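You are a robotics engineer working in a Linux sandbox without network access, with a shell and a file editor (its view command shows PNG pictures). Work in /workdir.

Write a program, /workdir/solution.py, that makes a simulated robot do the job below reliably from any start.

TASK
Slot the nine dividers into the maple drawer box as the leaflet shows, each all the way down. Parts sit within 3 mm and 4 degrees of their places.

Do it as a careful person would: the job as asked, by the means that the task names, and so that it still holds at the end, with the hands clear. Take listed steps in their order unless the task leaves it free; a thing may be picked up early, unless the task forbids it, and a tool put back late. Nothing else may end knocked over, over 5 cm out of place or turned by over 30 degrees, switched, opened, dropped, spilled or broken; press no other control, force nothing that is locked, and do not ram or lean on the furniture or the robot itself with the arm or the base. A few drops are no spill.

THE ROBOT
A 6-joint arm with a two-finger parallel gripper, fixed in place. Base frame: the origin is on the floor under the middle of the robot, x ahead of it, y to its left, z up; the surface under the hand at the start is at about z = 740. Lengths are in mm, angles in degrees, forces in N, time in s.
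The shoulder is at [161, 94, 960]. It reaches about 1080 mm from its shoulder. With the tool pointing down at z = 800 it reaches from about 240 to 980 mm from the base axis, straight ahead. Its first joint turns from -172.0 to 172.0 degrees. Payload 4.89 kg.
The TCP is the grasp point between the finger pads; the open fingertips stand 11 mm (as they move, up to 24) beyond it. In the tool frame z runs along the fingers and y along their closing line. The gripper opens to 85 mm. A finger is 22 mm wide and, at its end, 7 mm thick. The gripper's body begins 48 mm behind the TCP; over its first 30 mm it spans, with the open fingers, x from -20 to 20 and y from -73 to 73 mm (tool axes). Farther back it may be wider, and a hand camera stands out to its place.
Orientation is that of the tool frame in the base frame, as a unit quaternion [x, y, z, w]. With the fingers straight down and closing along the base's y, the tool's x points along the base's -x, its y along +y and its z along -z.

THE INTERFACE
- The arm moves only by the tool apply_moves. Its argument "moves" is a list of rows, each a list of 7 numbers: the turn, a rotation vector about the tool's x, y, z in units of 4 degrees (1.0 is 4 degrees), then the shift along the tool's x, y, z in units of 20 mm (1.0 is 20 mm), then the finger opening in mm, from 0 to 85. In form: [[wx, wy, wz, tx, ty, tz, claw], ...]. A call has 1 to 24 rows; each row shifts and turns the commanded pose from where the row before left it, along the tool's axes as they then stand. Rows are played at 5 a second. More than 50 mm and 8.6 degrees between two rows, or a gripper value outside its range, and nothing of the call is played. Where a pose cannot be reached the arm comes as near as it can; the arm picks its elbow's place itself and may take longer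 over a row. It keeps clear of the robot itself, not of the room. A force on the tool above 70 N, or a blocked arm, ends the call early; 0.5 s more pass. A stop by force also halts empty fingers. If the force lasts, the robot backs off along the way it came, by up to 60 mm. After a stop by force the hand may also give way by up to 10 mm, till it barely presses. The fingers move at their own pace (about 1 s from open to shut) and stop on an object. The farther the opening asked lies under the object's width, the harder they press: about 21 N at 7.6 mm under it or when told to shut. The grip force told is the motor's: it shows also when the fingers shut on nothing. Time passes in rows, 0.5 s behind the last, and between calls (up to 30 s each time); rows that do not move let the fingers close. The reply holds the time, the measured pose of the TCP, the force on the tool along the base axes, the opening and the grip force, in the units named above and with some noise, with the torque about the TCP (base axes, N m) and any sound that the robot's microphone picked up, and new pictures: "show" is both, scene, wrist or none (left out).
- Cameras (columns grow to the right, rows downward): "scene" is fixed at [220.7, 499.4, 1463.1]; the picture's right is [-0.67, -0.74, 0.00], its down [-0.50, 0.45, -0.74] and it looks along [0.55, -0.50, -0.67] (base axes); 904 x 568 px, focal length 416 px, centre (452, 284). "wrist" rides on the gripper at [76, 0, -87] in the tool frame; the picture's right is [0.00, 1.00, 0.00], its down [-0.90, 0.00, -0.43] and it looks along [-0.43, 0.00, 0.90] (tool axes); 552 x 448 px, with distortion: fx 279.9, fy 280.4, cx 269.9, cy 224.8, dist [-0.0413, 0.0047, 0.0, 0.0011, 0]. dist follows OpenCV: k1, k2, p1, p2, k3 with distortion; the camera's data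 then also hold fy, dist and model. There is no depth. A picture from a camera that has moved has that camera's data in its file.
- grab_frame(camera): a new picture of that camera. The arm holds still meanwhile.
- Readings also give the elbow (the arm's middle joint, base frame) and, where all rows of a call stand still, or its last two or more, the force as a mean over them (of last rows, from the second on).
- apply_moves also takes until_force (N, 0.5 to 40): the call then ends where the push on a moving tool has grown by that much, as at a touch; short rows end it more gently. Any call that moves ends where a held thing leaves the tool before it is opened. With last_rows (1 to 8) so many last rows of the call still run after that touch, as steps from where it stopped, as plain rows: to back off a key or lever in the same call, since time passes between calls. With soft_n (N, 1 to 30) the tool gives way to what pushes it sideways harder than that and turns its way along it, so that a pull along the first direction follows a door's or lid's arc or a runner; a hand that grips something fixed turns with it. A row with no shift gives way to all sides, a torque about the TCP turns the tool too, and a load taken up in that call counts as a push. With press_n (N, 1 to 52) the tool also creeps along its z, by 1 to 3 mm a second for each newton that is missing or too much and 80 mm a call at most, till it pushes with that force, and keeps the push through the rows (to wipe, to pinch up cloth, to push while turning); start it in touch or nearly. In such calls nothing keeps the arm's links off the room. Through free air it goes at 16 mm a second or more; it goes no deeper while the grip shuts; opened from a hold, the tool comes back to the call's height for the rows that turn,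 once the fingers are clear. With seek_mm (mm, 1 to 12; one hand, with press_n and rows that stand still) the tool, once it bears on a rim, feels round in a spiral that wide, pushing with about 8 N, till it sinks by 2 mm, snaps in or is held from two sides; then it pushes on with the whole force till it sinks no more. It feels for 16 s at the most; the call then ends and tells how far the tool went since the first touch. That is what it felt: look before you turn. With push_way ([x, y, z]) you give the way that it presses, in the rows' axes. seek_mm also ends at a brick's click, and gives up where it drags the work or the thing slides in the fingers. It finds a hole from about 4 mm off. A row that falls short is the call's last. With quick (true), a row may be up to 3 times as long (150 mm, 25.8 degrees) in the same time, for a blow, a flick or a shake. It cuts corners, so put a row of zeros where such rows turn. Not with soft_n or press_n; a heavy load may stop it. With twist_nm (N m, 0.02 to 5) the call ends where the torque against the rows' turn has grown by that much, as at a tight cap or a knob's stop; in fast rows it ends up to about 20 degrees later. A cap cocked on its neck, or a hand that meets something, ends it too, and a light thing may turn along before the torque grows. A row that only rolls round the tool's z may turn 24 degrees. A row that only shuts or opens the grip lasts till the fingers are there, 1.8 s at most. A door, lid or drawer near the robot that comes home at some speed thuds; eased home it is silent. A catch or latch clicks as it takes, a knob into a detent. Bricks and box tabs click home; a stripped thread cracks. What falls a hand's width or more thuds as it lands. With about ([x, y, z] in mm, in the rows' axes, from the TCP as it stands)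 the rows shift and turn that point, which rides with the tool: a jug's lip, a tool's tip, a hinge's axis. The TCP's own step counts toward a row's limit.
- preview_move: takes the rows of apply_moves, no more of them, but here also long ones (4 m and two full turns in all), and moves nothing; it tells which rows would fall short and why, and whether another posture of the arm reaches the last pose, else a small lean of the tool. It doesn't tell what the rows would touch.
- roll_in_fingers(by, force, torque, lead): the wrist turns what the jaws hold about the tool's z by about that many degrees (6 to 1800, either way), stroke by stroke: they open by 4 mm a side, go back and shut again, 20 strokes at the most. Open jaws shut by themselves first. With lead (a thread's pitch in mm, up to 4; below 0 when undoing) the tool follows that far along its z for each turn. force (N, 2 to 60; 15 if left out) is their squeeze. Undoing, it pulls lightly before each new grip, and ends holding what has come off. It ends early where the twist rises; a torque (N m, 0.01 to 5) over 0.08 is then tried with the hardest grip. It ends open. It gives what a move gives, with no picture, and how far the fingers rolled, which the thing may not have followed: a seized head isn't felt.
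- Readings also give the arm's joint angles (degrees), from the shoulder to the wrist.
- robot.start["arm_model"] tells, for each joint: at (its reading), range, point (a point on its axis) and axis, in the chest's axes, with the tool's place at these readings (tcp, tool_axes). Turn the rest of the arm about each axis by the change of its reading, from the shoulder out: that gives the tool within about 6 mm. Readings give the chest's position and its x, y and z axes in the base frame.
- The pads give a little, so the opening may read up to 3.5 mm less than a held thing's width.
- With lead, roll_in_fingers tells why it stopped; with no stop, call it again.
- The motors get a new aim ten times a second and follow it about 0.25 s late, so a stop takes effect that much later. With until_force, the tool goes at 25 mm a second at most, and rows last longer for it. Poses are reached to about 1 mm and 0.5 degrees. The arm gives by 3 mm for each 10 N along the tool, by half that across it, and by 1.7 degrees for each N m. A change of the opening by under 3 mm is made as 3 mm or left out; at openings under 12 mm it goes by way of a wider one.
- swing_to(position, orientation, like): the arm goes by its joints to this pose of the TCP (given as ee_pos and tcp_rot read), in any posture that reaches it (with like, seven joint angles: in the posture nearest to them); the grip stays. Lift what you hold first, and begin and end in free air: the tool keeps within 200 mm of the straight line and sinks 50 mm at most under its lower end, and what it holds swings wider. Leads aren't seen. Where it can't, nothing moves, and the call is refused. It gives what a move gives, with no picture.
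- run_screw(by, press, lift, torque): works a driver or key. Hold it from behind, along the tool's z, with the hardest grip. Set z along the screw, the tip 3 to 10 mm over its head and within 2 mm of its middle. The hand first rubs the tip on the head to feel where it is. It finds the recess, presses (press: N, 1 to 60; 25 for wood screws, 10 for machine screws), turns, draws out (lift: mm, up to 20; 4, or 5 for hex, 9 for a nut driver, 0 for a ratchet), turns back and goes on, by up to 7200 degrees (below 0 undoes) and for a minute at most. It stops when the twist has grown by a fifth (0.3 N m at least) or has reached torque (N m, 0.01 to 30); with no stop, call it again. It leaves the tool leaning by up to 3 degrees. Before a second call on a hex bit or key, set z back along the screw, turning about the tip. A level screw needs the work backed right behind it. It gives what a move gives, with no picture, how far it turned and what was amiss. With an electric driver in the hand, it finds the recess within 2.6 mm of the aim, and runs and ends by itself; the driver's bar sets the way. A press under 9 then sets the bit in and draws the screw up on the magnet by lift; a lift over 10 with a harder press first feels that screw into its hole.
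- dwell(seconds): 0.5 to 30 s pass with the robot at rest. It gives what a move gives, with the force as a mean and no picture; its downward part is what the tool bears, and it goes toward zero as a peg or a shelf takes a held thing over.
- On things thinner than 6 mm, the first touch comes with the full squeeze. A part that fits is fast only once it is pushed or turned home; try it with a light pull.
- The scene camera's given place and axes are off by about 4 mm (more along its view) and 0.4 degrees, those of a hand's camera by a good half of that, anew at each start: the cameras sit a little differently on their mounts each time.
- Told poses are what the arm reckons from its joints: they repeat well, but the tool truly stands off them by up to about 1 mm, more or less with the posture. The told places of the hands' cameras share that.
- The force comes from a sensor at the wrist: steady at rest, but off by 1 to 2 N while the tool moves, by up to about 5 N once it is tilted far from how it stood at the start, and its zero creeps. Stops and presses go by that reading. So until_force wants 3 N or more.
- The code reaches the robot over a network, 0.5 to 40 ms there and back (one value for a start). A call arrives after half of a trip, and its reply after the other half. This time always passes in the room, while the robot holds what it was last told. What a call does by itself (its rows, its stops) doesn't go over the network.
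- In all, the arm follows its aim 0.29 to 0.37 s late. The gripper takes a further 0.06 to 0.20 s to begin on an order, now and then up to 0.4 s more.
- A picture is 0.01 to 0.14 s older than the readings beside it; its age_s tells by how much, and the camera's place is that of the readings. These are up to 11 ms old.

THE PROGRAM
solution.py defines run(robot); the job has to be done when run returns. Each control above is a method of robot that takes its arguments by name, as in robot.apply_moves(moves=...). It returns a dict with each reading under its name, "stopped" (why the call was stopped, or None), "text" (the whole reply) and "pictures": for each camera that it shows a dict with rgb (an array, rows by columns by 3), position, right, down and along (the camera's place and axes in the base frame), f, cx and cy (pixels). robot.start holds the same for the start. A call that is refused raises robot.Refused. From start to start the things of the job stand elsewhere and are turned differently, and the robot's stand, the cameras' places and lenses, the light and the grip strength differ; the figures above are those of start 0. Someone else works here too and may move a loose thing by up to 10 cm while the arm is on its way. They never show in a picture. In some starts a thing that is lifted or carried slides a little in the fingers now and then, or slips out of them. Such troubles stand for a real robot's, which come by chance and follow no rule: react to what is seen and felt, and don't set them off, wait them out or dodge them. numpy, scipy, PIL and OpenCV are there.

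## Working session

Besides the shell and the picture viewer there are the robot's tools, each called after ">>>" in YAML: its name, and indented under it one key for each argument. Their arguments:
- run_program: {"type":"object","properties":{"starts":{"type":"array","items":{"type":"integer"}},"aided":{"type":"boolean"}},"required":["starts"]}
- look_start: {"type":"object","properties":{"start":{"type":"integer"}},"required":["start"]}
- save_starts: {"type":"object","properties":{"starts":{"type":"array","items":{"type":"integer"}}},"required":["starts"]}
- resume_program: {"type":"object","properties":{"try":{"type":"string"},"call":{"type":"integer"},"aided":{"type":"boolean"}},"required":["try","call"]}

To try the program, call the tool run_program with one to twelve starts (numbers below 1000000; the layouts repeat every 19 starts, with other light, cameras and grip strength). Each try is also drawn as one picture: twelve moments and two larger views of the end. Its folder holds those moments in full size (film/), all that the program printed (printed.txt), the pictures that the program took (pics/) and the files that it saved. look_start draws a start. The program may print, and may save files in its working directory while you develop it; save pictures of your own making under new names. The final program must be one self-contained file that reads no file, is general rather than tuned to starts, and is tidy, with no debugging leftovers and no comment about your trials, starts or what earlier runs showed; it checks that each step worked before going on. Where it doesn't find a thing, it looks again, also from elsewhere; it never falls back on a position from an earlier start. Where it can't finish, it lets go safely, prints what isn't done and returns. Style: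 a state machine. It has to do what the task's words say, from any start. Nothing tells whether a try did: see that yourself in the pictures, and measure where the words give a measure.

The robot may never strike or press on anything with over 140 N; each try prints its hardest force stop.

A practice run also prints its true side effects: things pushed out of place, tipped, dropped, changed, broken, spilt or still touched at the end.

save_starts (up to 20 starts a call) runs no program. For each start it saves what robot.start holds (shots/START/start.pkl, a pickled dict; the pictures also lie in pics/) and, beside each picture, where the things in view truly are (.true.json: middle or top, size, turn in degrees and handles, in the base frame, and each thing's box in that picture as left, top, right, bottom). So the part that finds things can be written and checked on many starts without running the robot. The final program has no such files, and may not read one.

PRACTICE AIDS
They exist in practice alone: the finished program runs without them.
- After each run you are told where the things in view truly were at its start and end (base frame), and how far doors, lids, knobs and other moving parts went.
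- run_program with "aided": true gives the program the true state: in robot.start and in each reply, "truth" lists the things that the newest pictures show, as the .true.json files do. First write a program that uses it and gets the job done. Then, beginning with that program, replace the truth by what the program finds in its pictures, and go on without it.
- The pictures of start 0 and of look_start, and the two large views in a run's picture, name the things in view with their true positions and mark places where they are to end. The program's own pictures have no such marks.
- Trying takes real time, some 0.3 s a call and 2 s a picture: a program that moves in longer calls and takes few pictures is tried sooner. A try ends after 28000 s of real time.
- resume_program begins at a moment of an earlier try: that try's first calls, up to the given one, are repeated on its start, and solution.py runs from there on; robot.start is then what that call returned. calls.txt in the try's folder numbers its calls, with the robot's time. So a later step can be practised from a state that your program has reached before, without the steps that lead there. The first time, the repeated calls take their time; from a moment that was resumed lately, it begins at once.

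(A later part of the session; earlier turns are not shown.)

```bash
cd /workdir && cat dev/parts/30_drawer.py dev/parts/40_dividers.py
```

```text
def guess_drawer(views):
    """Rough poses of the drawer, best first: a yellow well with a rim and a white front."""
    pitch, corner = 4.0, np.array([150.0, -900.0, 0.0])
    ground = grid(corner, (1350, 900, 0), pitch).reshape(301, 451, 3)

    def from_above(height, read):
        total = weight = 0
        for view in views:
            pixels = view.project(ground + Z * (TABLE_Z + height))
            seen = ndimage.minimum_filter(view.sample(view.free, pixels), 3)
            total, weight = total + read(view, pixels) * seen[..., None], weight + seen[..., None]
        return np.float32(total / np.maximum(weight, 1))

    def yellow(view, pixels):
        return np.clip(view.sample(view.yellowness, pixels) / 0.1, -1, 1)[..., None]

    def lines(view, pixels):
        dx, dy = np.gradient(view.sample(view.logs, pixels), axis=(0, 1))
        tensor = np.stack([(dx * dx - dy * dy).sum(2), (2 * dx * dy).sum(2)], -1)
        return tensor / (norm(tensor, axis=2, keepdims=True) + 0.003)

    well, front = from_above(RIM / 2, yellow)[..., 0], from_above(FRONT[1][2], yellow)[..., 0]
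    rim = cv2.GaussianBlur(from_above(RIM, lines), (0, 0), 1.0)
    window = grid((-300, -300, 0), (300, 300, 0), pitch).reshape(151, 151, 3)
    found = []
    for yaw in range(-180, 180, 3):
        x, y, _ = np.moveaxis(carry(pose(turn=-Z * yaw), window), -1, 0)
        out_x, out_y = np.abs(x) - INSIDE[0], np.abs(y) - INSIDE[1]
        out = np.maximum(out_x, out_y)
        band = (out > -3) & (out < WALL + 3)
        edge = band * np.where(out_x > out_y, 1.0, -1.0) / band.sum()
        inside, white = out < 0, (np.abs(x) < FRONT[1][0]) & (np.abs(y + 242) < 9)
        twice = np.radians(2 * yaw)
        terms = ((well, inside / inside.sum()), (front, -0.5 * white / white.sum()),
                 (rim @ np.float32([np.cos(twice), np.sin(twice)]), 2 * edge))
        score = sum(cv2.filter2D(image, -1, np.float32(kernel), borderType=cv2.BORDER_CONSTANT)
                    for image, kernel in terms)
        at = np.unravel_index(np.argmax(score), score.shape)
        found.append((score[at], pose(ground[at] + Z * TABLE_Z, Z * yaw)))
    guesses = []
    for score, guess in sorted(found, key=lambda entry: -entry[0]):
        if all(norm(offset(guess, other) * (1, 1, 1, 0, 0, 4)) > 80 for other in guesses):
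            guesses.append(guess)
    return guesses[:3]


def find_drawer(views):
    """The drawer as these views of the hand camera show it, or None."""
    def settled(guess):
        drawer = search(Thing(DRAWER, guess), views, (18, 18, 12, 0, 0, 2.5), 24)
        drawer = fit(drawer, views, (10, 10, 10, 0.2, 0.2, 3), reaches=(4, 3, 2, 2))
        return support(drawer, views), drawer.pose

    found = [settled(guess) for guess in guess_drawer(views)]
    best = max(found, key=lambda entry: entry[0])[1]
    found += [settled(best), settled(best @ pose(turn=Z * 180))]
    share, best = max(found, key=lambda entry: entry[0])
    return Thing(DRAWER, best) if share > 0.6 else None


def calibrate(drawer, views, mount):
    """The drawer, and the shift and turn by which the hand camera is off its told place.

    The drawer was fitted to the first view, so while the camera's shift is searched for, it
    follows that view's camera.
    """
    first = views[0].told[:3, :3]
    scans = [view.scan(drawer, 16) for view in views]
    rows = np.vstack([scan.slopes @ (first - view.told[:3, :3]) for scan, view in zip(scans, views)])
    shift = vote(rows, np.vstack([scan.peaks for scan in scans]), np.full(3, 10.0))
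    mount = mount + np.r_[shift, 0, 0, 0]
    level = frame(drawer.pose[:3, 3] + first @ shift, drawer.pose[:3, 0], Z)
    drawer = Thing(DRAWER, level)
    leeway = np.array([10, 10, 10, 0.005, 0.005, 3, 2, 2, 4, 0.3, 0.3, 0.3])
    for reach in (5, 4, 3, 3, 2, 2):
        rows, misses = [], []
        for view in views:
            view.pose = nudged(view.told, mount)
            scan = view.scan(drawer, reach)
            rows.append(np.hstack([scan.levers(drawer.pose), -scan.levers(view.pose)])[scan.found])
            misses.append(scan.misses[scan.found])
        step = solve(np.vstack(rows), np.concatenate(misses),
                     np.r_[offset(level, drawer.pose), mount], leeway, reach / 4)
        drawer.pose, mount = nudged(drawer.pose, step[:6]), mount + step[6:]
    for view in views:
        view.pose = nudged(view.told, mount)
    return drawer, mount


def register(view, drawer, others):
    """Take out the arm's small error at this posture, by the drawer's edges in the view."""
    first = view.pose
    for reach in (4, 3, 2, 2):
        scan = view.scan(drawer, reach, others)
        step = solve(-scan.levers(view.pose)[scan.found], scan.misses[scan.found],
                     offset(first, view.pose), np.array([0.7] * 3 + [0.06] * 3), reach / 5)
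        view.pose = nudged(view.pose, step)


def has_a_say(view, points, things):
    """Which points the view shows with none of the known dividers in the line of sight."""
    say = view.shows(points, [thing for thing in things if not thing.kind])
    for thing in things:
        if thing.kind:
            cover = Thing(COVERS[KINDS[thing.kind][0]], thing.pose)
            say[say] = np.isinf(cover.first_hit(view.eye, points[say] - view.eye))
    return say


def red_points(points, views, things, slack):
    """The points that look red from all sides, within a slack of so many pixels."""
    votes = np.zeros(len(points), int)
    for view in views:
        index = np.flatnonzero(has_a_say(view, points, things))
        redness = ndimage.maximum_filter(cv2.blur(view.redness, (2, 2)), 2 * slack + 1)
        seen = view.sample(redness, view.project(points[index]) + 0.5)
        votes[index] += seen > RED
        plain = index[seen < PLAIN]
        points, votes = np.delete(points, plain, 0), np.delete(votes, plain)
    return points[votes >= 3]


def red_lumps(views, drawer, known):
    """Clouds of points, largest first, in which dividers lie that are not known yet."""
    corner = drawer.pose[:3, 3] - (405, 675, 0)
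    points = grid(corner + Z * 5.5, corner + (810, 1350, 158.5), 9)
    points = red_points(points, views, [drawer, *known], 4)
    points = (points[:, None] + grid([-3] * 3, [3] * 3, 3)).reshape(-1, 3)
    points = red_points(points, views, [drawer, *known], 1)
    if not len(points):
        return []
    cells = tuple(np.int32((points - points.min(0)) / 6 + 0.1).T)
    filled = np.zeros(np.max(cells, 1) + 1, bool)
    filled[cells] = True
    labels = ndimage.label(filled, np.ones((3, 3, 3)))[0][cells]
    sizes = np.bincount(labels)
    return [points[labels == label] for label in np.argsort(-sizes) if sizes[label] > 150]


def slabs(lump):
    """Poses and lengths of flat plates in the cloud, the clearest first."""
    chance = np.random.default_rng(0)
    some = lump[chance.permutation(len(lump))[:2500]]
    a, b, c = some[chance.integers(len(some), size=(3, 900))]
    normals = unit(np.cross(b - a, np.vstack([(c - a)[:600], np.tile(Z, (300, 1))])))
    normals[:30] = Z
    gaps = np.abs(normals @ some.T - (normals * a).sum(1, keepdims=True))
    inside = gaps < 4
    merit = inside.sum(1) - 0.7 * ((gaps > 5) & (gaps < 9)).sum(1) - 1e9 * (norm(normals, axis=1) < 0.5)
    for _ in range(3):
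        best = np.argmax(merit)
        points = lump[np.abs((lump - a[best]) @ normals[best]) < 4.5]
        if merit[best] < -1e6 or len(points) < 100:
            return
        merit[(inside & inside[best]).sum(1) > 0.5 * inside.sum(1)] = -1e9
        middle = points.mean(0)
        axes = np.linalg.svd(points - middle, full_matrices=False)[2]
        flat = np.int32(((points - middle) @ axes[:2].T + 1000) / 3)
        filled = np.zeros(flat.max(0) + 1, np.uint8)
        filled[tuple(flat.T)] = 1
        labels = ndimage.label(cv2.morphologyEx(filled, cv2.MORPH_CLOSE, np.ones((5, 5))))[0]
        labels = labels[tuple(flat.T)]
        points = points[labels == np.bincount(labels).argmax()]
        centre, sizes, angle = cv2.minAreaRect(np.float32((points - middle) @ axes[:2].T))
        angle = np.radians(angle + (90 if sizes[1] > sizes[0] else 0))
        along = np.cos(angle) * axes[0] + np.sin(angle) * axes[1]
        yield frame(middle + centre @ axes[:2], along, np.cross(along, axes[2])), sorted(sizes)


def face_points(thing, xs, zs):
    return carry(thing.pose, np.stack(np.broadcast_arrays(xs, 0.0, zs), -1))


def plain_shares(thing, xs, views, others):
    """For each view that shows these stretches of the divider's plane, how much is not red."""
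    points = face_points(thing, np.array(xs)[:, None], np.linspace(-25, 25, 9)).reshape(-1, 3)
    shares = []
    for view in views:
        shown = has_a_say(view, points, others)
        if shown.mean() > 0.2:
            shares.append(np.mean(view.sample(view.redness, view.project(points[shown])) < PLAIN))
    return shares


def is_there(thing, views, others):
    """Whether the views show red wood all over the divider's face, and none beyond its ends."""
    end = thing.shape.high[0]
    beyond = [(end + 4, end + 7), (end + 13, end + 16)] if 2 * end < max(BLANKS) else []
    for way in (-1, 1):
        for xs in (np.linspace(0, end - 3, 16), (end - 6, end - 3)):
            shares = plain_shares(thing, way * np.array(xs), views, others)
            if len(shares) < 2 or np.percentile(shares, 70) > 0.3:
                return False
        for xs in beyond:
            if max(plain_shares(thing, way * np.array(xs), views, others), default=0) < 0.6:
                return False
    return support(thing, views, others) > 0.6


def read_notches(blank, views, others):
    """The divider of this outline, by where its notches are, and how sure that is."""
    length = 2 * blank.shape.high[0]

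    def contrast(x, z):
        points = face_points(blank, x + np.array([0, -1.5, 1.5, -8, 8])[:, None],
                             z * np.linspace(3, 11, 5))
        marks = []
        for view in views:
            ray = unit(carry(inv(blank.pose), view.eye) - X * x)
            shown = view.shows(points.reshape(-1, 3), others).reshape(5, 5).all(0)
            if abs(ray[1]) > 0.25 and abs(ray[0]) < 1.2 * abs(ray[1]) and shown.sum() > 1:
                colours = view.sample(view.logs, view.project(points[:, shown]))
                apart = norm(colours[:3, None] - colours[3:], axis=-1).min(1).max(0)
                marks.append(np.median(apart))
        return np.mean(sorted(marks)[-2:]) if marks else np.nan

    readings = []
    for kind, (size, notches, opens) in KINDS.items():
        for sx, sz in itertools.product((1, -1) if kind != "full" else (1,), (1, -1)):
            if size == length:
                places = {(sx * notch, sz * opens) for notch in notches}
                turned = blank.pose @ np.diag([sx, sx * sz, sz, 1])
                readings.append((Thing(SHAPES[kind], turned, kind), places))
    marks = {place: contrast(*place) for place in set().union(*(places for _, places in readings))}
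    evidence = {place: np.nan_to_num(np.clip(mark / 0.25 - 1, -1, 1)) for place, mark in marks.items()}
    scores = np.array([sum(evidence[place] for place in places) for _, places in readings])
    second, first = np.argsort(scores)[-2:]
    return readings[first][0], scores[first] - scores[second]


def seeds(place, wide, long):
    """Blank dividers that may fill a plate of this pose and size."""
    if abs(place[2, 1]) < 0.2:
        place = frame(place[:3, 3], place[:3, 0], np.cross(place[:3, 0], place[:3, 1] * (1, 1, 0)))
    for length in sorted(BLANKS, key=lambda length: abs(np.log(length / long)))[:2]:
        if 0.55 < length / long < 1.9:
            along, across = abs(length - long) / 2, abs(HEIGHT - wide) / 2
            yield [Thing(BLANKS[length], place @ pose((x, 0, z)))
                   for x in ((0,) if along < 10 else (-along, along))
                   for z in ((0,) if across < 5 else (-across, 0, across))]


def settle(blank, views, others):
    """How well the blank divider meets the edges in the views at best, and where."""
    swing = 250 / blank.shape.high[0]
    blank = search(blank, views, (10, 5, 7, 7, swing, swing), 12, others, by_outline=True)
    blank = fit(blank, views, (5, 5, 5, 5, 3, 3), others, (3, 3, 2))
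    return support(blank, views, others), blank


def explain(lump, views, others):
    """A divider that lies in the cloud and how sure its way round is, or None."""
    views = [view for view in views if view.shows(lump[::10], others[:1]).mean() > 0.15]
    for place, sizes in slabs(lump):
        for blanks in seeds(place, *sizes):
            tries = [settle(blank, views, others) for blank in blanks]
            tries.append(settle(max(tries, key=lambda entry: entry[0])[1], views, others))
            share, blank = max(tries, key=lambda entry: entry[0])
            if is_there(blank, views, others) and not any(overlap(blank, o) for o in others):
                divider, sureness = read_notches(blank, views, others)
                return fit(divider, views, (2, 2, 2, 2, 1, 1), others, (2, 2)), sureness
    return None


def overlap(divider, other):
    """Whether the divider would share much of its room with the other thing."""
    points = grid(divider.shape.low * (1, 0, 1), divider.shape.high * (1, 0, 1), 8)
    return np.mean(other.distance(carry(divider.pose, points)) < 1) > 0.25


def find_dividers(views, drawer, known):
    """Dividers besides the known ones, each with its sureness, and the red lumps left over."""
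    found, barren = {}, []
    while len(known) + len(found) < len(LEAFLET):
        before = len(found)
        lumps = red_lumps(views, drawer, [*known, *found])[:8]
        for lump in lumps:
            if len(lump) in barren or len(known) + len(found) == len(LEAFLET):
                continue
            result = explain(lump, views, [drawer, *known, *found])
            if result:
                found[result[0]] = result[1]
            else:
                barren.append(len(lump))
        if len(found) == before:
            return found, lumps
    return found, []


def matches(divider, view, others=(), width=0.7):
    """How well a view from above meets the divider's long edges, and its ends and notches."""
    scan = view.scan(divider, 1 + 1.5 * width, others)
    hits = scan.found * np.exp(-(scan.misses / width) ** 2)
    slopes = np.abs(scan.slopes @ divider.pose[:3, :3])
    ends = slopes[:, 0] > slopes[:, 1] + 0.05
    return hits[~ends].sum() / max((~ends).sum(), 20), hits[ends].sum() / max(ends.sum(), 6)


def relocate(divider, view, others):
    """The divider where this close view shows it, a few mm off at most, or None."""
    steep = divider.pose[2, :3] ** 2
    seen = search(divider, [view], np.r_[4 * (1 - steep), 0.8 * steep], 12, others)
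    seen = fit(seen, [view], np.r_[3 - 2.6 * steep, 0.25 + 0.75 * steep], others, expected=divider.pose)
    sides, ends = matches(seen, view, others)
    trace("locate", offset(divider.pose, seen.pose), sides, ends) #dev
    return seen if sides > 0.45 and ends > 0.2 else None


def corner_misses(divider, goal):
    """How far the divider's two lower corners are from their places, in the goal's axes."""
    corners = divider.shape.high * np.array([(-1, 0, -1), (1, 0, -1)])
    return np.abs(carry(inv(goal) @ divider.pose, corners) - corners)


def see_seated(divider, views, others):
    """The divider as the views show it in its seat, or None if it is not there."""
    seen = fit(divider, views, (2, 2, 3, 1, 1, 1), others)
    trace("seated", divider.kind, corner_misses(seen, divider.pose).ravel(), support(seen, views, others)) #dev
    near = corner_misses(seen, divider.pose).max() < 4
    return seen if near and support(seen, views, others) > 0.5 else None


def see_held(expected, view, tool):
    """The divider between the fingers, where it may have slid or swung, and how well it matches."""
    pads = tool @ pose(Z * 7)

    def score(divider, width=0.35):
        sides, ends = matches(divider, view, (), width)
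        slide = offset(pads, divider.pose @ inv(expected.pose) @ pads)
        return sides + ends / 2 - 0.005 * norm(slide)

    def refine(start, shift, swing):
        return fit(start, [view], (shift, 2, shift, 0.2, swing, 0.3), reaches=(4, 3, 2, 2, 2))

    still = refine(expected, 1.5, 0.4)
    starts = [still.at(pads @ pose((x, 0, z), Y * swing) @ inv(pads) @ still.pose)
              for x in (-3, 0, 3) for z in (-2, 1, 4, 7) for swing in np.arange(-13.5, 14, 1.5)]
    starts.sort(key=lambda start: -score(start, 2.0))
    moved = max((refine(start, 10, 10) for start in starts[:14]), key=score)
    seen = moved if score(moved) > score(still) + 0.05 else still
    return seen, score(seen)
```

```bash
cd /workdir && cat dev/parts/50_arm.py dev/parts/60_plan.py
```

```text
# ----------------------------------------------------------------------------------- moving

def wrapped(angle):
    return (angle + 180) % 360 - 180


def twist_of(start, end):
    """The shortest turn about the upright between two poses."""
    quaternion = Rotation.from_matrix((end @ inv(start))[:3, :3]).as_quat()
    return wrapped(np.degrees(2 * np.arctan2(quaternion[2], quaternion[3])))


def route(start, end, shares, twist, bend=0):
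    """Poses at these shares of a way that turns by the twist and bends towards the robot."""
    lean = turn_of(pose(turn=-Z * twist) @ end @ inv(start))
    inward = -unit((start + end)[:3, 3] * (1, 1, 0))
    way = []
    for share in shares:
        step = pose(turn=Z * twist * share) @ pose(turn=lean * share) @ start
        step[:3, 3] = (start + (end - start) * share)[:3, 3] + inward * bend * np.sin(np.pi * share)
        way.append(step)
    return way


class Kinematics:
    """The arm's joints, from the model that the robot gives at its start."""

    STRETCH = 0.032      # reach left, in mm for each square degree that the elbow is bent
    WRIST_HEIGHT = 170   # the wrist joints stay this far over the table

    def __init__(self, start):
        model = start["arm_model"]
        chest = pose(start["chest position"])
        chest[:3, :3] = np.transpose(start["chest axes"])
        used = norm(model["axis"], axis=1) > 0.5
        self.at, self.limits = np.array(model["at"])[used], np.array(model["range"])[used]
        self.points = carry(chest, model["point"])[used]
        self.axes = unit(np.array(model["axis"])[used] @ chest[:3, :3].T)
        x, _, z = np.array(model["tool_axes"])
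        self.tool = chest @ frame(model["tcp"], x, z)

    def forward(self, angles):
        """The tool's pose, the joints' places, and how the tool moves with each joint."""
        moved, points, axes = np.eye(4), [], []
        for point, axis, angle in zip(self.points, self.axes, angles - self.at):
            points.append(carry(moved, point))
            axes.append(moved[:3, :3] @ axis)
            joint = pose(turn=axis * angle)
            joint[:3, 3] = point - joint[:3, :3] @ point
            moved = moved @ joint
        tool, points = moved @ self.tool, np.array(points)
        return tool, points, np.hstack([np.radians(np.cross(axes, tool[:3, 3] - points)), axes]).T

    def solve(self, target):
        """The joint angles that come nearest to the pose, and the room that they leave.

        That room, in degrees or mm, is the least of what is left to a joint's end, to a
        straight elbow or wrist, and from the wrist down to the things on the table.
        """
        bearings = [np.arctan2(*(p[:3, 3] - self.points[0])[1::-1]) for p in (self.tool, target)]
        swing = np.degrees(bearings[1] - bearings[0])
        angles = self.at + (swing, 0, 0, 0, 0, swing - twist_of(self.tool, target))
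        for _ in range(16):
            angles[2], angles[5] = max(angles[2], 4), wrapped(angles[5])
            tool, points, rates = self.forward(angles)
            miss = np.r_[target[:3, 3] - tool[:3, 3], turn_of(target @ inv(tool))]
            if np.abs(miss).max() < 0.3:
                return angles, min(*(angles - self.limits[:, 0]), *(self.limits[:, 1] - angles),
                                   self.STRETCH * angles[2] ** 2, 72 - abs(angles[4] - self.at[4]),
                                   points[3:, 2].min() - TABLE_Z - self.WRIST_HEIGHT)
            step = np.linalg.solve(rates.T @ rates + 1e-4 * np.eye(6), rates.T @ miss)
            angles = angles + step * min(1, 30 / np.abs(step).max())
        return angles, -np.inf


class Arm:
    """The robot, moved by poses.  Rows count from the commanded pose, which is kept as aim."""

    def __init__(self, robot):
        self.robot = robot
        self.kinematics = Kinematics(robot.start)
        self.opening = robot.start["grip_width"]
        self.mount = np.zeros(6)
        self.camera_readings = []
        self.note(robot.start)
        self.aim = self.pose

    def note(self, reply):
        self.reply = reply
        turn = Rotation.from_quat(reply["tcp_rot"]).as_rotvec(degrees=True)
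        self.pose = pose(reply["ee_pos"], turn)
        self.width = reply["grip_width"]
        self.force = np.array(reply.get("mean force", reply["ft_force"])) #dev
        self.halted = bool(reply.get("stopped")) or "out of reach" in reply.get("text", "")
        picture = reply.get("pictures", {}).get("wrist")
        if picture:
            self.camera_readings.append(offset(self.pose, told_pose(picture)))

    @property
    def camera(self):
        """The hand camera's pose on the tool."""
        return nudged(nudged(np.eye(4), np.mean(self.camera_readings, 0)), self.mount)

    def room(self, target):
        return self.kinematics.solve(target)[1]

    def courses(self, start, end):
        """Twists and bends of the ways from start to end that the joints can follow."""
        change = self.kinematics.solve(end)[0] - self.kinematics.solve(start)[0]
        twist = twist_of(start, end)
        twist += 360 * round((change[0] - change[5] - twist) / 360)
        for bend in (0, 60, 130):
            way = route(start, end, np.linspace(0.05, 0.95, 10), twist, bend)
            if all(self.room(tool) > 1 for tool in way):
                yield twist, bend

    def play(self, way, look=False, **guard):
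        """Go through these poses, one a row; tells whether the arm got to the last."""
        for first in range(0, len(way), 24):
            poses = [self.aim, *way[first:first + 24]]
            steps = [offset(a, b) for a, b in zip(poses, poses[1:])]
            if look and first + 24 >= len(way):
                guard["show"] = "wrist"
            rows = [[*step[3:] / 4, *step[:3] / 20, self.opening] for step in steps]
            self.note(self.robot.apply_moves(moves=np.array(rows).tolist(), **guard))
            if self.halted:
                self.aim = self.pose
                return False
            self.aim = nudged(poses[-1], 0.2 * np.clip(offset(poses[-1], self.pose), -2, 2))
        return True

    def go(self, target, course=None, pace=44.0, look=False, **guard):
        """Move to the pose, by at most pace mm a row; tells whether the arm got there."""
        course = course or (twist_of(self.aim, target), 0)
        sketch = route(self.aim, target, np.linspace(0, 1, 17), *course)
        steps = np.array([offset(a, b) for a, b in zip(sketch, sketch[1:])])
        shift, turn = norm(steps.reshape(16, 2, 3), axis=2).max(0)
        rows = 16 * max(shift / pace, turn / 7.5)
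        ease = 0 if guard else 0.4
        shares = np.linspace(0, 1, int(rows * (1 + ease)) + 2)
        shares -= ease * np.sin(2 * np.pi * shares) / (2 * np.pi)
        return self.play(route(self.aim, target, [*shares[1:], 1, 1], *course), look, **guard)

    def travel(self, target, opening):
        """Go far with the empty hand and take a picture; tells whether the arm got there."""
        self.opening = opening
        course = next(self.courses(self.aim, target), None)
        return course is not None and self.go(target, course, look=True)

    def rest(self, opening=None, rows=3, look=False):
        """Stand still, while the fingers go to the opening."""
        self.opening = self.opening if opening is None else opening
        return self.play([self.aim] * rows, look)

    def view(self):
        """What the hand camera shows now."""
        if self.halted or "wrist" not in self.reply.get("pictures", {}):
            self.rest(rows=2, look=True)
        view = View(self.reply["pictures"]["wrist"], self.width)
        view.pose = nudged(view.told, self.mount)
        return view

    def viewpoint(self, eye, target, side, keep_out):
        """A tool pose that shows the target from as near to the eye as the hand can get."""
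        home = self.kinematics.points[0] * (1, 1, 0) + Z * eye[2] + unit(eye * (1, 1, 0)) * 520
        for share in np.linspace(0, 1, 16):
            place = eye + (home - eye) * share
            tool = frame(place, side, unit(target - place) + 0.1 * side)
            tool = tool @ pose(-self.camera[:3, 3])
            if self.room(tool) > 5 and Thing(hand_shape(0), tool).gap(keep_out) > 0:
                return tool
        return None


# --------------------------------------------------------------------------------- planning

SLIT = 16.0          # opening with which the fingers pass over a divider's faces
APPROACH = 42.0      # the hand comes to a grip from this far back along its fingers
SCOOP = 32.0         # slope of the fingers that scoop a divider off a ledge
OVERHANG = 23.0      # by so much a divider's top edge juts out when it is laid on the white front
LEVELS = (RIM + 22, FRONT[1][2] + 20, FRONT[1][2] + 50)     # carrying heights over the table
HAND_LEVEL = FRONT[1][2] + 18                               # the hand travels no lower
LEAST_ROOM = 9.0     # what a plan has to leave to the joints
RACK_HEIGHT = 18.0   # only a finger that feels its way goes lower
ROBOT = Thing(Shape([((-200, -200, 0), (230, 200, 400))]), pose(Z * TABLE_Z))
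BACKSTAGE = Shape([((INSIDE[0] + 75, -450, 0), (700, 450, 300))])    # where the leaflet stands


class Purpose(enum.Enum):
    SEAT = enum.auto()       # into its grooves
    STAND = enum.auto()      # upright, to be taken again
    LAY = enum.auto()        # flat on the white front, where fingers get under it
    DISCARD = enum.auto()    # down, to be looked for anew


@dataclass(eq=False)
class Grip:
    """The tool's pose on a held divider, and how the fingers get there."""
    cost: float
    pose: np.ndarray
    opening: float = SLIT
    span: float = THICK
    lift: float = 0.0            # a scooping hand rises by so much before it shuts
    entry: np.ndarray = None     # the tool's pose on the divider before that


@dataclass(eq=False)
class Transfer:
    """How a divider gets to a goal.  Its hold is the tool's pose on it, as last seen."""
    purpose: Purpose
    divider: Thing
    grip: Grip
    goal: np.ndarray
    level: float = LEVELS[0]

    def __post_init__(self):
        self.hold = self.grip.pose

    @property
    def pick(self):
        return self.divider.pose @ (self.grip.entry if self.grip.lift else self.grip.pose)

    def over(self, tool):
        """The tool's pose raised till the divider and the hand are at their carrying heights."""
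        held, hand = self.divider.at(tool @ inv(self.hold)), Thing(hand_shape(self.grip.opening), tool)
        return raised(tool, TABLE_Z + max(self.level - held.lowest, HAND_LEVEL - hand.lowest))


def backstage(drawer):
    return Thing(BACKSTAGE, frame(drawer[:3, 3], X, Z))


def seats(drawer, step):
    """The poses in which a divider fills the place that this step of the leaflet gives it."""
    kind, x, y, turn = LEAFLET[step]
    turns = (turn, turn + 180) if kind == "full" else (turn,)
    return [drawer.pose @ pose((x, y, FLOOR + HEIGHT / 2), Z * angle) for angle in turns]


def ledges(drawer, divider):
    """Poses on the white front for a flat divider, with its top edge jutting out."""
    (_, outer, _), (_, inner, top) = FRONT
    up = Z * np.sign(divider.pose[2, 1])
    return [drawer.pose @ frame((x, face + way * (OVERHANG - HEIGHT / 2), top + THICK / 2),
                                np.cross(up, way * Y), way * Y)
            for x in (-50, -110, 20) for way, face in ((-1, outer), (1, inner))]


def is_upright(divider):
    return divider.pose[2, 2] > np.cos(np.radians(10))


def is_clear(thing, obstacles, margin):
    return all(thing.gap(obstacle) > margin for obstacle in obstacles)


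def places_along(kind, pitch):
    reach = min(KINDS[kind][0] / 2 - 18, 90) // pitch * pitch
    return np.arange(-reach, reach + 1, pitch)


def sight(kind, tool, eye):
    """How badly the hand camera sees a divider that the tool holds: below 1 is good.

    An end's face or a notch's root has to show from the eye, the camera's place on the tool,
    since that tells how the divider sits in the fingers.
    """
    length, notches, opens = KINDS[kind]
    marks, slant, leeway = (notches, 10, 3.5) if opens > 0 else ((-length / 2, length / 2), 20, 9)
    marks = np.array([(x, 0, HEIGHT / 2) for x in marks])
    rays = carry(tool, eye) - marks
    slants = np.degrees(np.arctan2(np.sign(tool[0, 0]) * rays[:, 0], rays[:, 2]))
    shown = np.abs(carry(inv(tool), marks)[:, 0] - 60) < 32
    return np.abs(slants[shown] - slant).min(initial=90) / leeway


@functools.cache
def face_grips(kind, pitch, edge=1):
    """Grips on a divider's faces that come over its top edge, or with edge -1 over its bottom."""
    _, notches, opens = KINDS[kind]
    leans = (0, -7, 7, -14, 14, -21, 21, -30, 30, -45, 45)
    return [Grip(abs(x) / 30 + abs(lean) / 3 + (10 - bite) / 2,
                 pose((x, 0, edge * (HEIGHT / 2 - bite)), Y * lean)
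                 @ frame((0, 0, 0), side * X, -edge * Z))
            for x in places_along(kind, pitch)
            if opens != edge or all(abs(x - notch) > 16 for notch in notches)
            for side, lean, bite in itertools.product((1, -1), leans, (10, 5, 0))]


def edge_grips(divider):
    """Grips across the width of a divider that lies flat, with the very tips of the fingers."""
    up = Y * np.sign(divider.pose[2, 1])
    tip = pose(-Z * fingertip(HEIGHT))
    return [Grip(abs(x) / 15 + abs(lean) / 2 + (HEIGHT + 10 - opening) / 2,
                 pose(X * x - up * (THICK / 2 - 0.5 - abs(lean) / 8), Z * lean)
                 @ frame((0, 0, 0), side * X, -up) @ tip, opening, HEIGHT)
            for x in places_along(divider.kind, 10)
            for side, lean, opening in itertools.product((1, -1), (0, -8, 8, -16, 16),
                                                         (HEIGHT + 10, HEIGHT + 6))]


def scoop_grips(divider):
    """Grips whose lower finger slopes in under the top edge of a divider that lies flat."""
    up, opening, depth = Y * np.sign(divider.pose[2, 1]), 30.0, OVERHANG + 1
    slope = np.radians(SCOOP)
    normal, ahead = up * np.cos(slope) - Z * np.sin(slope), -Z * np.cos(slope) - up * np.sin(slope)
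    support = OVERHANG + FRONT[1][1] - FRONT[0][1]
    lift = (support * np.sin(slope) + 3.5 - (opening - THICK) / 2) / np.cos(slope)
    grips = []
    for x, side in itertools.product(places_along(divider.kind, 10), (1, -1)):
        edge = X * x + Z * HEIGHT / 2
        place = edge - up * THICK / 2 + normal * (opening / 2 - 2.5)
        entry = frame(place + ahead * (depth - fingertip(opening)), side * X, ahead)
        held = frame(edge - Z * (depth - fingertip(THICK)), side * X, -Z)
        grips.append(Grip(abs(x) / 15, held, opening, THICK, lift, entry))
    return grips


class Planner:
    """Chooses grips and ways for one divider that the arm reaches and that touch nothing."""

    def __init__(self, arm, drawer, others, stands, mishaps):
        self.arm, self.drawer, self.others = arm, drawer, others
        self.stands, self.mishaps = stands, mishaps
        self.obstacles = [drawer, *others, backstage(drawer.pose), ROBOT]

    def has_room(self, tool, grip, margin=1.5):
        hand = Thing(hand_shape(grip.opening), tool)
        return (hand.lowest > TABLE_Z + (-2 if grip.span == HEIGHT else RACK_HEIGHT)
                and is_clear(hand, self.obstacles, margin))

    def is_open(self, transfer, tool):
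        """Whether the hand can come to this pose, and the divider be lifted from there."""
        back = [tool @ pose(-Z * APPROACH * share) for share in (0, 0.5, 1)]
        lifted = [raised(tool, height) for height in (8, 28, 50, 75)]
        return (all(self.has_room(hand, transfer.grip) for hand in back + lifted[1:])
                and all(is_clear(transfer.divider.at(hand @ inv(transfer.hold)), self.others, -2.5)
                        for hand in lifted[1 if transfer.grip.lift else 0:]))

    def course(self, transfer, start, end, margin=14):
        """A twist and bend with which the divider is carried between these poses, or None."""
        for course in self.arm.courses(start, end):
            if all(is_clear(transfer.divider.at(tool @ inv(transfer.hold)), self.obstacles, margin)
                   and self.has_room(tool, transfer.grip, margin - 8)
                   for tool in route(start, end, np.linspace(0, 1, 16), *course)):
                return course
        return None

    def best(self, purpose, divider, grips, goals):
        """The cheapest transfer with one of the grips to one of the goals, or None."""
        options = []
        for (rank, goal), grip in itertools.product(enumerate(goals), grips):
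            transfer = Transfer(purpose, divider, grip, goal)
            pick, place = transfer.pick, goal @ grip.pose
            if max(pick[2, 2], place[2, 2]) < -0.45:
                mishaps = sum(norm(pick[:3, 3] - spot) < 20 for spot in self.mishaps)
                cost = grip.cost + rank / 4 + 6 * mishaps + place[0, 0] + pick[0, 0] / 2
                options.append((cost, transfer, pick, place))
        least, chosen = np.inf, None
        for cost, transfer, *ends in sorted(options, key=lambda option: option[0])[:600]:
            if cost >= least:
                break
            if not (all(self.arm.room(tool) > LEAST_ROOM for tool in ends)
                    and all(self.is_open(transfer, tool) for tool in ends)):
                continue
            for level in LEVELS:
                transfer.level = level
                start, end = map(transfer.over, ends)
                room = min(self.arm.room(tool) for tool in (start, end, *ends))
                total = cost + max(0, 20 - room) / 3
                if room < LEAST_ROOM or total >= least:
                    break
                if self.course(transfer, start, end):
                    least, chosen = total, transfer
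                    break
        return chosen

    def seating(self, divider, step):
        """The transfer of an upright divider into its grooves, with the grip in plain view."""
        eye, grips = self.arm.camera[:3, 3], []
        for grip in face_grips(divider.kind, 3):
            blur = sight(divider.kind, grip.pose, eye)
            if blur < 1.6:
                grips.append(Grip(grip.cost + 3 * blur * max(blur, 1), grip.pose))
        return self.best(Purpose.SEAT, divider, grips, seats(self.drawer, step))

    def vacancies(self, divider):
        """Poses in which the divider can stand: where its like stood, or within a long's rack."""
        length, poses = KINDS[divider.kind][0], []
        for stand in sorted(self.stands, key=lambda stand: -KINDS[stand.kind][0]):
            if KINDS[stand.kind][0] in (length, max(BLANKS)):
                place = frame(stand.pose[:3, 3], stand.pose[:3, 0], Z)
                if KINDS[stand.kind][0] != length:
                    place[2, 3] = self.drawer.pose[2, 3] + HEIGHT / 2
                if is_clear(divider.at(place), self.others, 12):
                    poses += [place, place @ pose(turn=Z * 180)]
        return poses[:6]

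    def righting(self, divider, step):
        """The next transfer by which a divider comes to stand where it can be taken for seating."""
        vacancies = self.vacancies(divider)
        goals = [goal for goal in vacancies if self.seating(divider.at(goal), step)] or vacancies

        def scooping(flat):
            return self.best(Purpose.STAND, flat, scoop_grips(flat), goals)

        transfer = self.best(Purpose.STAND, divider, face_grips(divider.kind, 9), goals)
        if abs(divider.pose[2, 1]) > 0.7:
            transfer = transfer or scooping(divider) or self.best(
                Purpose.LAY, divider, edge_grips(divider),
                [ledge for ledge in ledges(self.drawer, divider) if scooping(divider.at(ledge))])
        tipped = [raised(goal, -6) @ pose(turn=X * angle) for goal in vacancies for angle in (145, 215)]
        return transfer or self.best(Purpose.DISCARD, divider, face_grips(divider.kind, 9, -1), tipped)
```

```bash
cd /workdir && cat dev/parts/70_job.py
```

```text
# ---------------------------------------------------------------------------------- the job

# places of the hand camera round a point: the eye, the point looked at, and the camera's side
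OVERHEAD = (((-80, 0, 370), (-30, 0), -X),)
ROUND = (
    ((-60, -230, 370), (-30, -300), -X), ((-40, -400, 370), (20, -400), -X),
    ((-90, -560, 330), (-40, -330), -X), ((-230, -380, 370), (-150, -350), -X),
    ((-220, -130, 370), (-190, -100), -X), ((-350, 0, 330), (-130, 0), -X),
    ((-220, 130, 370), (-190, 100), -X), ((-230, 380, 370), (-150, 350), -X),
    ((-90, 560, 330), (-40, 330), -X), ((-40, 370, 370), (20, 370), -X),
    ((-60, 200, 370), (-30, 280), -X), ((-20, 150, 330), (-20, 60), Y),
    ((-20, -150, 330), (-20, -60), -Y),
)
CLOSE = (
    ((-10, -150, 260), (0, 0), -Y), ((-170, -30, 250), (0, 0), -X),
    ((-20, 0, 280), (10, 0), -X), ((-10, 150, 260), (0, 0), Y),
)
INSPECTION = (
    ((-20, -230, 280), (-20, -60), -Y), ((-200, -100, 270), (-20, -80), -X),
    ((-200, 100, 270), (-20, 80), -X), ((-20, 230, 280), (-20, 60), Y),
)
OUTSKIRTS = ((150, -400), (-150, -600), (-280, 0), (0, 0), (-150, 600), (150, 400))

HOVER = RIM - FLOOR + 4          # height over its seat at which a divider is lined up
ENTERED = RIM - FLOOR - 10       # height at which its ends are in their grooves
NUDGES = ((1, 0), (-1, 0), (0.5, 1), (0.5, -1), (2, 0), (-2, 0))     # along and across, after a snag
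PATIENCE = 16                    # visits to one state before another divider has to be seated


class State(enum.Enum):
    LOOK_ROUND = enum.auto()
    SURVEY = enum.auto()
    LOOK_CLOSER = enum.auto()
    PLAN = enum.auto()
    LOCATE = enum.auto()
    GRASP = enum.auto()
    CARRY = enum.auto()
    ALIGN = enum.auto()
    INSERT = enum.auto()
    TAKE_BACK = enum.auto()
    SET_DOWN = enum.auto()
    RELEASE = enum.auto()
    INSPECT = enum.auto()
    GIVE_UP = enum.auto()
    DONE = enum.auto()


class Job:
    """The state machine: each state is a method that acts, checks, and names the next state."""

    def __init__(self, robot):
        self.robot = robot
        self.arm = Arm(robot)
        self.drawer = None
        self.views = []              # of the latest look round
        self.doubts = None           # places that need a closer look
        self.loose = []
        self.seated = {}             # by the leaflet's steps
        self.stands = []             # the dividers as they first stood in their racks
        self.mishaps = []            # places at which a grasp failed
        self.dead_ends = 0
        self.planner = self.transfer = self.taken = None
        self.slack = np.eye(4)
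        self.snags = []
        self.visits = collections.Counter()

    def advance(self, state):
        self.visits[state, len(self.seated)] += 1
        trace("==", state.name, len(self.seated), self.arm.reply["time_s"]) #dev
        if self.visits[state, len(self.seated)] > PATIENCE:
            state = State.GIVE_UP
        try:
            return getattr(self, state.name.lower())()
        except self.robot.Refused as refusal:
            print("The robot refused a move:", refusal)
            self.arm.aim = self.arm.pose
            return State.DONE if state is State.GIVE_UP else State.TAKE_BACK

    # -- helpers

    @property
    def holding(self):
        return (self.taken is not None and self.arm.opening == 0
                and self.transfer.grip.span / 2 < self.arm.width < self.transfer.grip.span + 4)

    def besides(self, divider):
        """All known dividers but this one."""
        return [other for other in (*self.seated.values(), *self.loose) if other is not divider]

    def open_steps(self, kind=None):
        return [step for step, (name, *_) in enumerate(LEAFLET)
                if step not in self.seated and kind in (None, name)]

    def aloft(self, tool):
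        """The tool's pose, raised if need be till the hand is above the things on the table."""
        ceiling = max([TABLE_Z + HAND_LEVEL, *(divider.highest + 12 for divider in self.loose)])
        return raised(tool, max(0, ceiling - Thing(hand_shape(self.arm.opening), tool).lowest))

    def rise(self):
        if norm(self.aloft(self.arm.aim) - self.arm.aim) > 4:
            self.arm.go(self.aloft(self.arm.aim))

    def let_go(self, look=False):
        """Open the fingers, draw them off the divider and rise."""
        self.arm.rest(self.transfer.grip.opening)
        self.taken = None
        self.arm.go(self.arm.aim @ pose(-Z * APPROACH), pace=20)
        self.arm.go(self.aloft(self.arm.aim), look=look)

    def look(self, middle, stations, drawer):
        """Views of the hand camera from these places round a point on the table."""
        self.rise()
        views = []
        for eye, target, side in stations:
            tool = self.arm.viewpoint(middle + eye, middle + (*target, 0), side, backstage(drawer))
            if tool is not None and self.arm.travel(tool, 0):
                views.append(self.arm.view())
        return views

    def drawer_guesses(self):
        if self.drawer:
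            yield self.drawer.pose
        scene = View(self.robot.grab_frame(camera="scene")["pictures"]["scene"])
        yield from guess_drawer([scene, self.arm.view()])

    def see_hold(self, view):
        """Note how the divider sits in the fingers now; gives it, or None if it is not seen there."""
        transfer = self.transfer
        tool = view.pose @ inv(self.arm.camera)
        held, score = see_held(transfer.divider.at(tool @ inv(transfer.hold)), view, tool)
        trace("held", offset(tool @ inv(transfer.hold), held.pose), score, self.arm.width, truth_of(self.arm.reply, held)) #dev
        if not self.holding or score < 0.7:
            return None
        transfer.hold = inv(held.pose) @ tool
        return held

    def bear(self, tool, course=None):
        """Carry the divider to this pose of the tool; tells whether it got there, well held."""
        seating = self.transfer.purpose is Purpose.SEAT
        arrived = self.arm.go(tool, course, look=seating)
        trace("borne", arrived, self.arm.pose[:3, 3], self.arm.width, str(self.arm.reply["stopped"])[:60], [l for l in self.arm.reply["text"].split("\n") if "heard" in l or "out of reach" in l]) #dev
        if not self.holding: print("LOST", len(self.seated), self.transfer.purpose.name, self.arm.reply["time_s"], (self.arm.pose[:3, 3] - self.drawer.pose[:3, 3]).round(), str(self.arm.reply["stopped"])[:20], self.arm.width) #dev
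        return arrived and self.holding and (not seating or self.see_hold(self.arm.view()))

    def see_drawer(self, view, held):
        """Note by how much the arm's reckoning is off the drawer here; tells whether it is seen."""
        first, others = view.pose, [*self.besides(held), held]
        register(view, self.drawer, others)
        self.slack = first @ inv(view.pose)
        trace("drawer", offset(first, view.pose), support(self.drawer, [view], others)) #dev
        return support(self.drawer, [view], others) > 0.6

    def tool_for(self, height):
        """The tool's pose that holds the divider this high over its seat, shifted after a snag."""
        along, across = 0, 0
        if self.snags:
            along, across = NUDGES[(len(self.snags) - 1) % len(NUDGES)]
            along *= -self.snags[0]
        return self.slack @ self.transfer.goal @ pose((along, across, height)) @ self.transfer.hold

    # -- states

    def look_round(self):
        """Find the drawer, look at the table from all round it, and calibrate the hand camera."""
        for guess in self.drawer_guesses():
            views = self.look(guess[:3, 3], OVERHEAD, guess)
            drawer = views and find_drawer(views)
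            if drawer:
                self.views = views + self.look(drawer.pose[:3, 3], ROUND, drawer.pose)
                self.drawer, self.arm.mount = calibrate(drawer, self.views, self.arm.mount)
                trace("drawer", offset(np.eye(4), self.drawer.pose), self.arm.mount, len(self.views)) #dev
                self.doubts = None
                return State.SURVEY
        return State.LOOK_ROUND

    def survey(self):
        """Tell from the views which dividers are seated, and where the others are."""
        self.loose = []
        self.seated = {step: divider.at(seats(self.drawer, step)[0])
                       for step, divider in self.seated.items()}
        self.seated = {step: divider for step, divider in self.seated.items()
                       if see_seated(divider, self.views, [self.drawer, *self.besides(divider)])}
        found, lumps = find_dividers(self.views, self.drawer, list(self.seated.values()))
        for d in found: trace("  ", d.kind, offset(self.drawer.pose, d.pose), found[d], truth_of(self.arm.reply, d)) #dev
        trace("lumps", [(len(l), (l.mean(0) - self.drawer.pose[:3, 3]).round()) for l in lumps]) #dev
        for divider in found:
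            for step in self.open_steps(divider.kind):
                if any(corner_misses(divider, seat).max() < 3 for seat in seats(self.drawer, step)):
                    self.seated[step] = divider.at(seats(self.drawer, step)[0])
                    break
            else:
                self.loose.append(divider)
        self.stands = self.stands or [divider.at(divider.pose) for divider in self.loose
                                      if is_upright(divider) and divider.gap(self.drawer) > 10]
        if self.doubts is not None:
            return State.PLAN
        self.doubts = [divider.pose[:3, 3] for divider in self.loose
                       if found[divider] < 0.8 or not is_upright(divider)]
        if len(self.seated) + len(self.loose) < len(LEAFLET):
            self.doubts += [lump.mean(0) for lump in lumps[:3]]
            if self.dead_ends or not lumps:
                self.doubts += [self.drawer.pose[:3, 3] + (x, y, 0) for x, y in OUTSKIRTS]
        return State.LOOK_CLOSER if self.doubts else State.PLAN

    def look_closer(self):
        """Add close views of what has fallen, is not clear, or may hide a missing divider."""
        for x, y, _ in self.doubts:
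            self.views += self.look(np.array([x, y, TABLE_Z]), CLOSE, self.drawer.pose)
        return State.SURVEY

    def plan(self):
        """Choose a transfer: out of the drawer with what fell in, else on with the next step."""
        steps = self.open_steps()
        if not steps:
            return State.INSPECT
        kind = LEAFLET[steps[0]][0]

        def urgency(divider):
            inside = (np.abs(offset(self.drawer.pose, divider.pose)[:2]) < INSIDE).all()
            return inside, divider.kind == kind, is_upright(divider), norm(divider.pose[:2, 3])

        for divider in sorted(self.loose, key=urgency, reverse=True):
            inside, wanted, upright, _ = urgency(divider)
            self.planner = Planner(self.arm, self.drawer, self.besides(divider), self.stands, self.mishaps)
            self.transfer = wanted and upright and self.planner.seating(divider, steps[0])
            if not self.transfer and (inside or wanted or not upright):
                self.transfer = self.planner.righting(divider, (self.open_steps(divider.kind) or steps)[0])
            if self.transfer:
                trace("plan", self.transfer.purpose.name, divider.kind, "from", offset(self.drawer.pose, divider.pose), "hold", offset(np.eye(4), self.transfer.hold), "to", offset(self.drawer.pose, self.transfer.goal), self.transfer.level, self.transfer.grip.lift) #dev
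                if self.transfer.purpose is not Purpose.SEAT: print(self.transfer.purpose.name, len(self.seated), divider.kind, offset(self.drawer.pose, divider.pose).round(), "scoop" * bool(self.transfer.grip.lift)) #dev
                return State.LOCATE
        self.dead_ends += 1
        return State.LOOK_ROUND if self.dead_ends < 3 else State.GIVE_UP

    def locate(self):
        """Look at the divider from over its grip, to see that it is still there."""
        transfer = self.transfer
        self.rise()
        tool = self.aloft(transfer.over(transfer.pick @ pose(-Z * APPROACH)))
        others = [self.drawer, *self.besides(transfer.divider)]
        seen = (self.arm.travel(tool, transfer.grip.opening)
                and relocate(transfer.divider, self.arm.view(), others))
        if not seen:
            print("NOT THERE", len(self.seated)) #dev
            self.mishaps.append(transfer.pick[:3, 3])
            return State.LOOK_ROUND
        transfer.divider.pose = seen.pose
        return State.GRASP

    def grasp(self):
        """Feel the way to the grip and shut the fingers."""
        arm, transfer = self.arm, self.transfer
        if arm.go(transfer.pick @ pose(-Z * APPROACH)):
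            arm.go(transfer.pick, until_force=6)
        trace("at pick", offset(transfer.pick, arm.pose), arm.force, str(arm.reply["stopped"])[:40]) #dev
        if norm(offset(transfer.pick, arm.pose)) < 3:
            if transfer.grip.lift:
                arm.go(raised(transfer.pick, transfer.grip.lift), pace=5)
            else:
                transfer.hold = inv(transfer.divider.pose) @ arm.pose
            arm.rest(0, rows=4)
            self.taken = arm.pose, transfer.hold
            trace("grasp", arm.width, arm.force) #dev
            if self.holding:
                self.loose.remove(transfer.divider)
                self.dead_ends = 0
                return State.CARRY
        print("NO GRASP", len(self.seated), arm.width, offset(transfer.pick, arm.pose).round(1)) #dev
        self.mishaps.append(transfer.pick[:3, 3])
        self.let_go()
        return State.LOOK_ROUND

    def carry(self):
        """Lift the divider, higher if it slid, and take it over its goal."""
        arm, transfer = self.arm, self.transfer
        for _ in range(3):
            if (transfer.over(arm.aim) - arm.aim)[2, 3] > 3 and not self.bear(transfer.over(arm.aim)):
                return State.TAKE_BACK
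        end = transfer.over(transfer.goal @ transfer.hold)
        course = self.planner.course(transfer, arm.aim, end, margin=6)
        if not (course and self.bear(end, course)):
            return State.TAKE_BACK
        return State.ALIGN if transfer.purpose is Purpose.SEAT else State.SET_DOWN

    def align(self):
        """Line the divider up just over its grooves."""
        arm = self.arm
        for _ in range(5):
            view = arm.view()
            held = self.see_hold(view)
            if not (held and self.see_drawer(view, held) and arm.room(self.tool_for(HOVER)) > 1
                    and self.planner.has_room(self.tool_for(0), self.transfer.grip, -2)):
                return State.TAKE_BACK
            misses = corner_misses(held, self.tool_for(HOVER) @ inv(self.transfer.hold))
            trace("misses", misses.ravel()) #dev
            lined_up = misses[:, :2].max() < 1.8 and misses[:, 2].max() < 2.5
            if not arm.go(self.tool_for(HOVER), pace=15, look=not lined_up):
                return State.TAKE_BACK
            if lined_up:
                break
        return State.INSERT

    def insert(self):
        """Lower the divider into its grooves and on to the floor; a snag stops the tool early."""
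        arm, transfer = self.arm, self.transfer
        if arm.go(self.tool_for(ENTERED), pace=5, until_force=4):
            arm.go(self.tool_for(-3), pace=5, until_force=8)
        height = (arm.pose - self.tool_for(0))[2, 3]
        trace("in", height, arm.force, str(arm.reply["stopped"])[:40]) #dev
        if not self.holding:
            return State.TAKE_BACK
        if height < 2:
            return State.RELEASE
        print("SNAG", len(self.seated), height.round(1)) #dev
        before, lower_end = transfer.hold, max(0, 2 * height - (RIM - FLOOR))
        held = self.bear(raised(arm.aim, HOVER + 6 - min(lower_end, height)))
        self.snags.append(1 if turn_of(before @ inv(transfer.hold))[1] < 0 else -1)
        return State.ALIGN if held and len(self.snags) % 4 else State.TAKE_BACK

    def take_back(self):
        """Bring a divider that is still held back over the place that it was taken from."""
        arm, transfer = self.arm, self.transfer
        if not self.taken or arm.width < THICK / 2:
            self.taken = None
            return State.LOOK_ROUND
        print("TAKE BACK", len(self.seated)) #dev
        tool, hold = self.taken
        if (transfer.over(arm.aim) - arm.aim)[2, 3] > 3:
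            arm.go(transfer.over(arm.aim))
        end = raised(tool, (transfer.over(tool) - tool)[2, 3] + 5)
        arm.go(end, next(arm.courses(arm.aim, end), None))
        transfer.purpose, transfer.goal, transfer.hold = Purpose.DISCARD, tool @ inv(hold), hold
        return State.SET_DOWN

    def set_down(self):
        """Lower the divider till it bears; where that comes too soon, try a little to the side."""
        arm, transfer = self.arm, self.transfer
        middle, aside = transfer.goal, unit(np.cross(Z, transfer.goal[:3, 0]))
        for shift in (0, 1, -1, 2, -2):
            transfer.goal = pose(aside * shift) @ middle
            tool = transfer.goal @ transfer.hold
            if shift:
                arm.go(raised(arm.aim, 15), pace=10)
                arm.go(raised(tool, (arm.aim - tool)[2, 3]), pace=10)
            arm.go(raised(tool, -8), until_force=8)
            trace("down", (arm.pose - tool)[2, 3], arm.force, str(arm.reply["stopped"])[:40]) #dev
            if (arm.pose - tool)[2, 3] < 6:
                break
        if not self.holding or (arm.pose - tool)[2, 3] >= 6:
            transfer.purpose = Purpose.DISCARD
        return State.RELEASE

    def release(self):
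        """Let go; of a seated divider, see from above that it stayed in its seat."""
        transfer = self.transfer
        self.let_go(look=transfer.purpose is Purpose.SEAT)
        divider = transfer.divider.at(transfer.goal)
        if transfer.purpose is Purpose.DISCARD:
            return State.LOOK_ROUND
        if transfer.purpose is not Purpose.SEAT:
            self.loose.append(divider)
            return State.PLAN
        view, others = self.arm.view(), self.besides(divider)
        self.seated[self.open_steps()[0]] = divider
        self.snags = []
        register(view, self.drawer, [divider, *others])
        seen = fit(divider, [view], (1, 1, 1, 0.5, 0.3, 0.3), [self.drawer, *others])
        trace("released", offset(divider.pose, seen.pose), np.array(matches(seen, view, [self.drawer, *others]))) #dev
        return State.PLAN if matches(seen, view, [self.drawer, *others])[0] > 0.4 else State.LOOK_ROUND

    def inspect(self):
        """Look at the work from all sides; a divider that stands high is seated anew."""
        views = self.look(self.drawer.pose[:3, 3], INSPECTION, self.drawer.pose)
        for view in views:
            register(view, self.drawer, self.besides(None))
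        for step, divider in reversed(self.seated.items()):
            seen = see_seated(divider, views, [self.drawer, *self.besides(divider)])
            if not seen:
                return State.LOOK_ROUND
            if corner_misses(seen, divider.pose)[:, 2].max() > 2.5:
                del self.seated[step]
                self.loose.append(seen)
                return State.PLAN
        print("All nine dividers are seated.")
        return State.DONE

    def give_up(self):
        """Let go safely and tell what is left to do."""
        if self.take_back() is State.SET_DOWN:
            self.set_down()
            self.let_go()
        self.rise()
        left = [LEAFLET[step][0] for step in self.open_steps()]
        print("Not done:", f"not seated are {', '.join(left)}." if left else "the last check failed.")
        return State.DONE


def run(robot):
    job, state = Job(robot), State.LOOK_ROUND
    while state is not State.DONE:
        state = job.advance(state)
```

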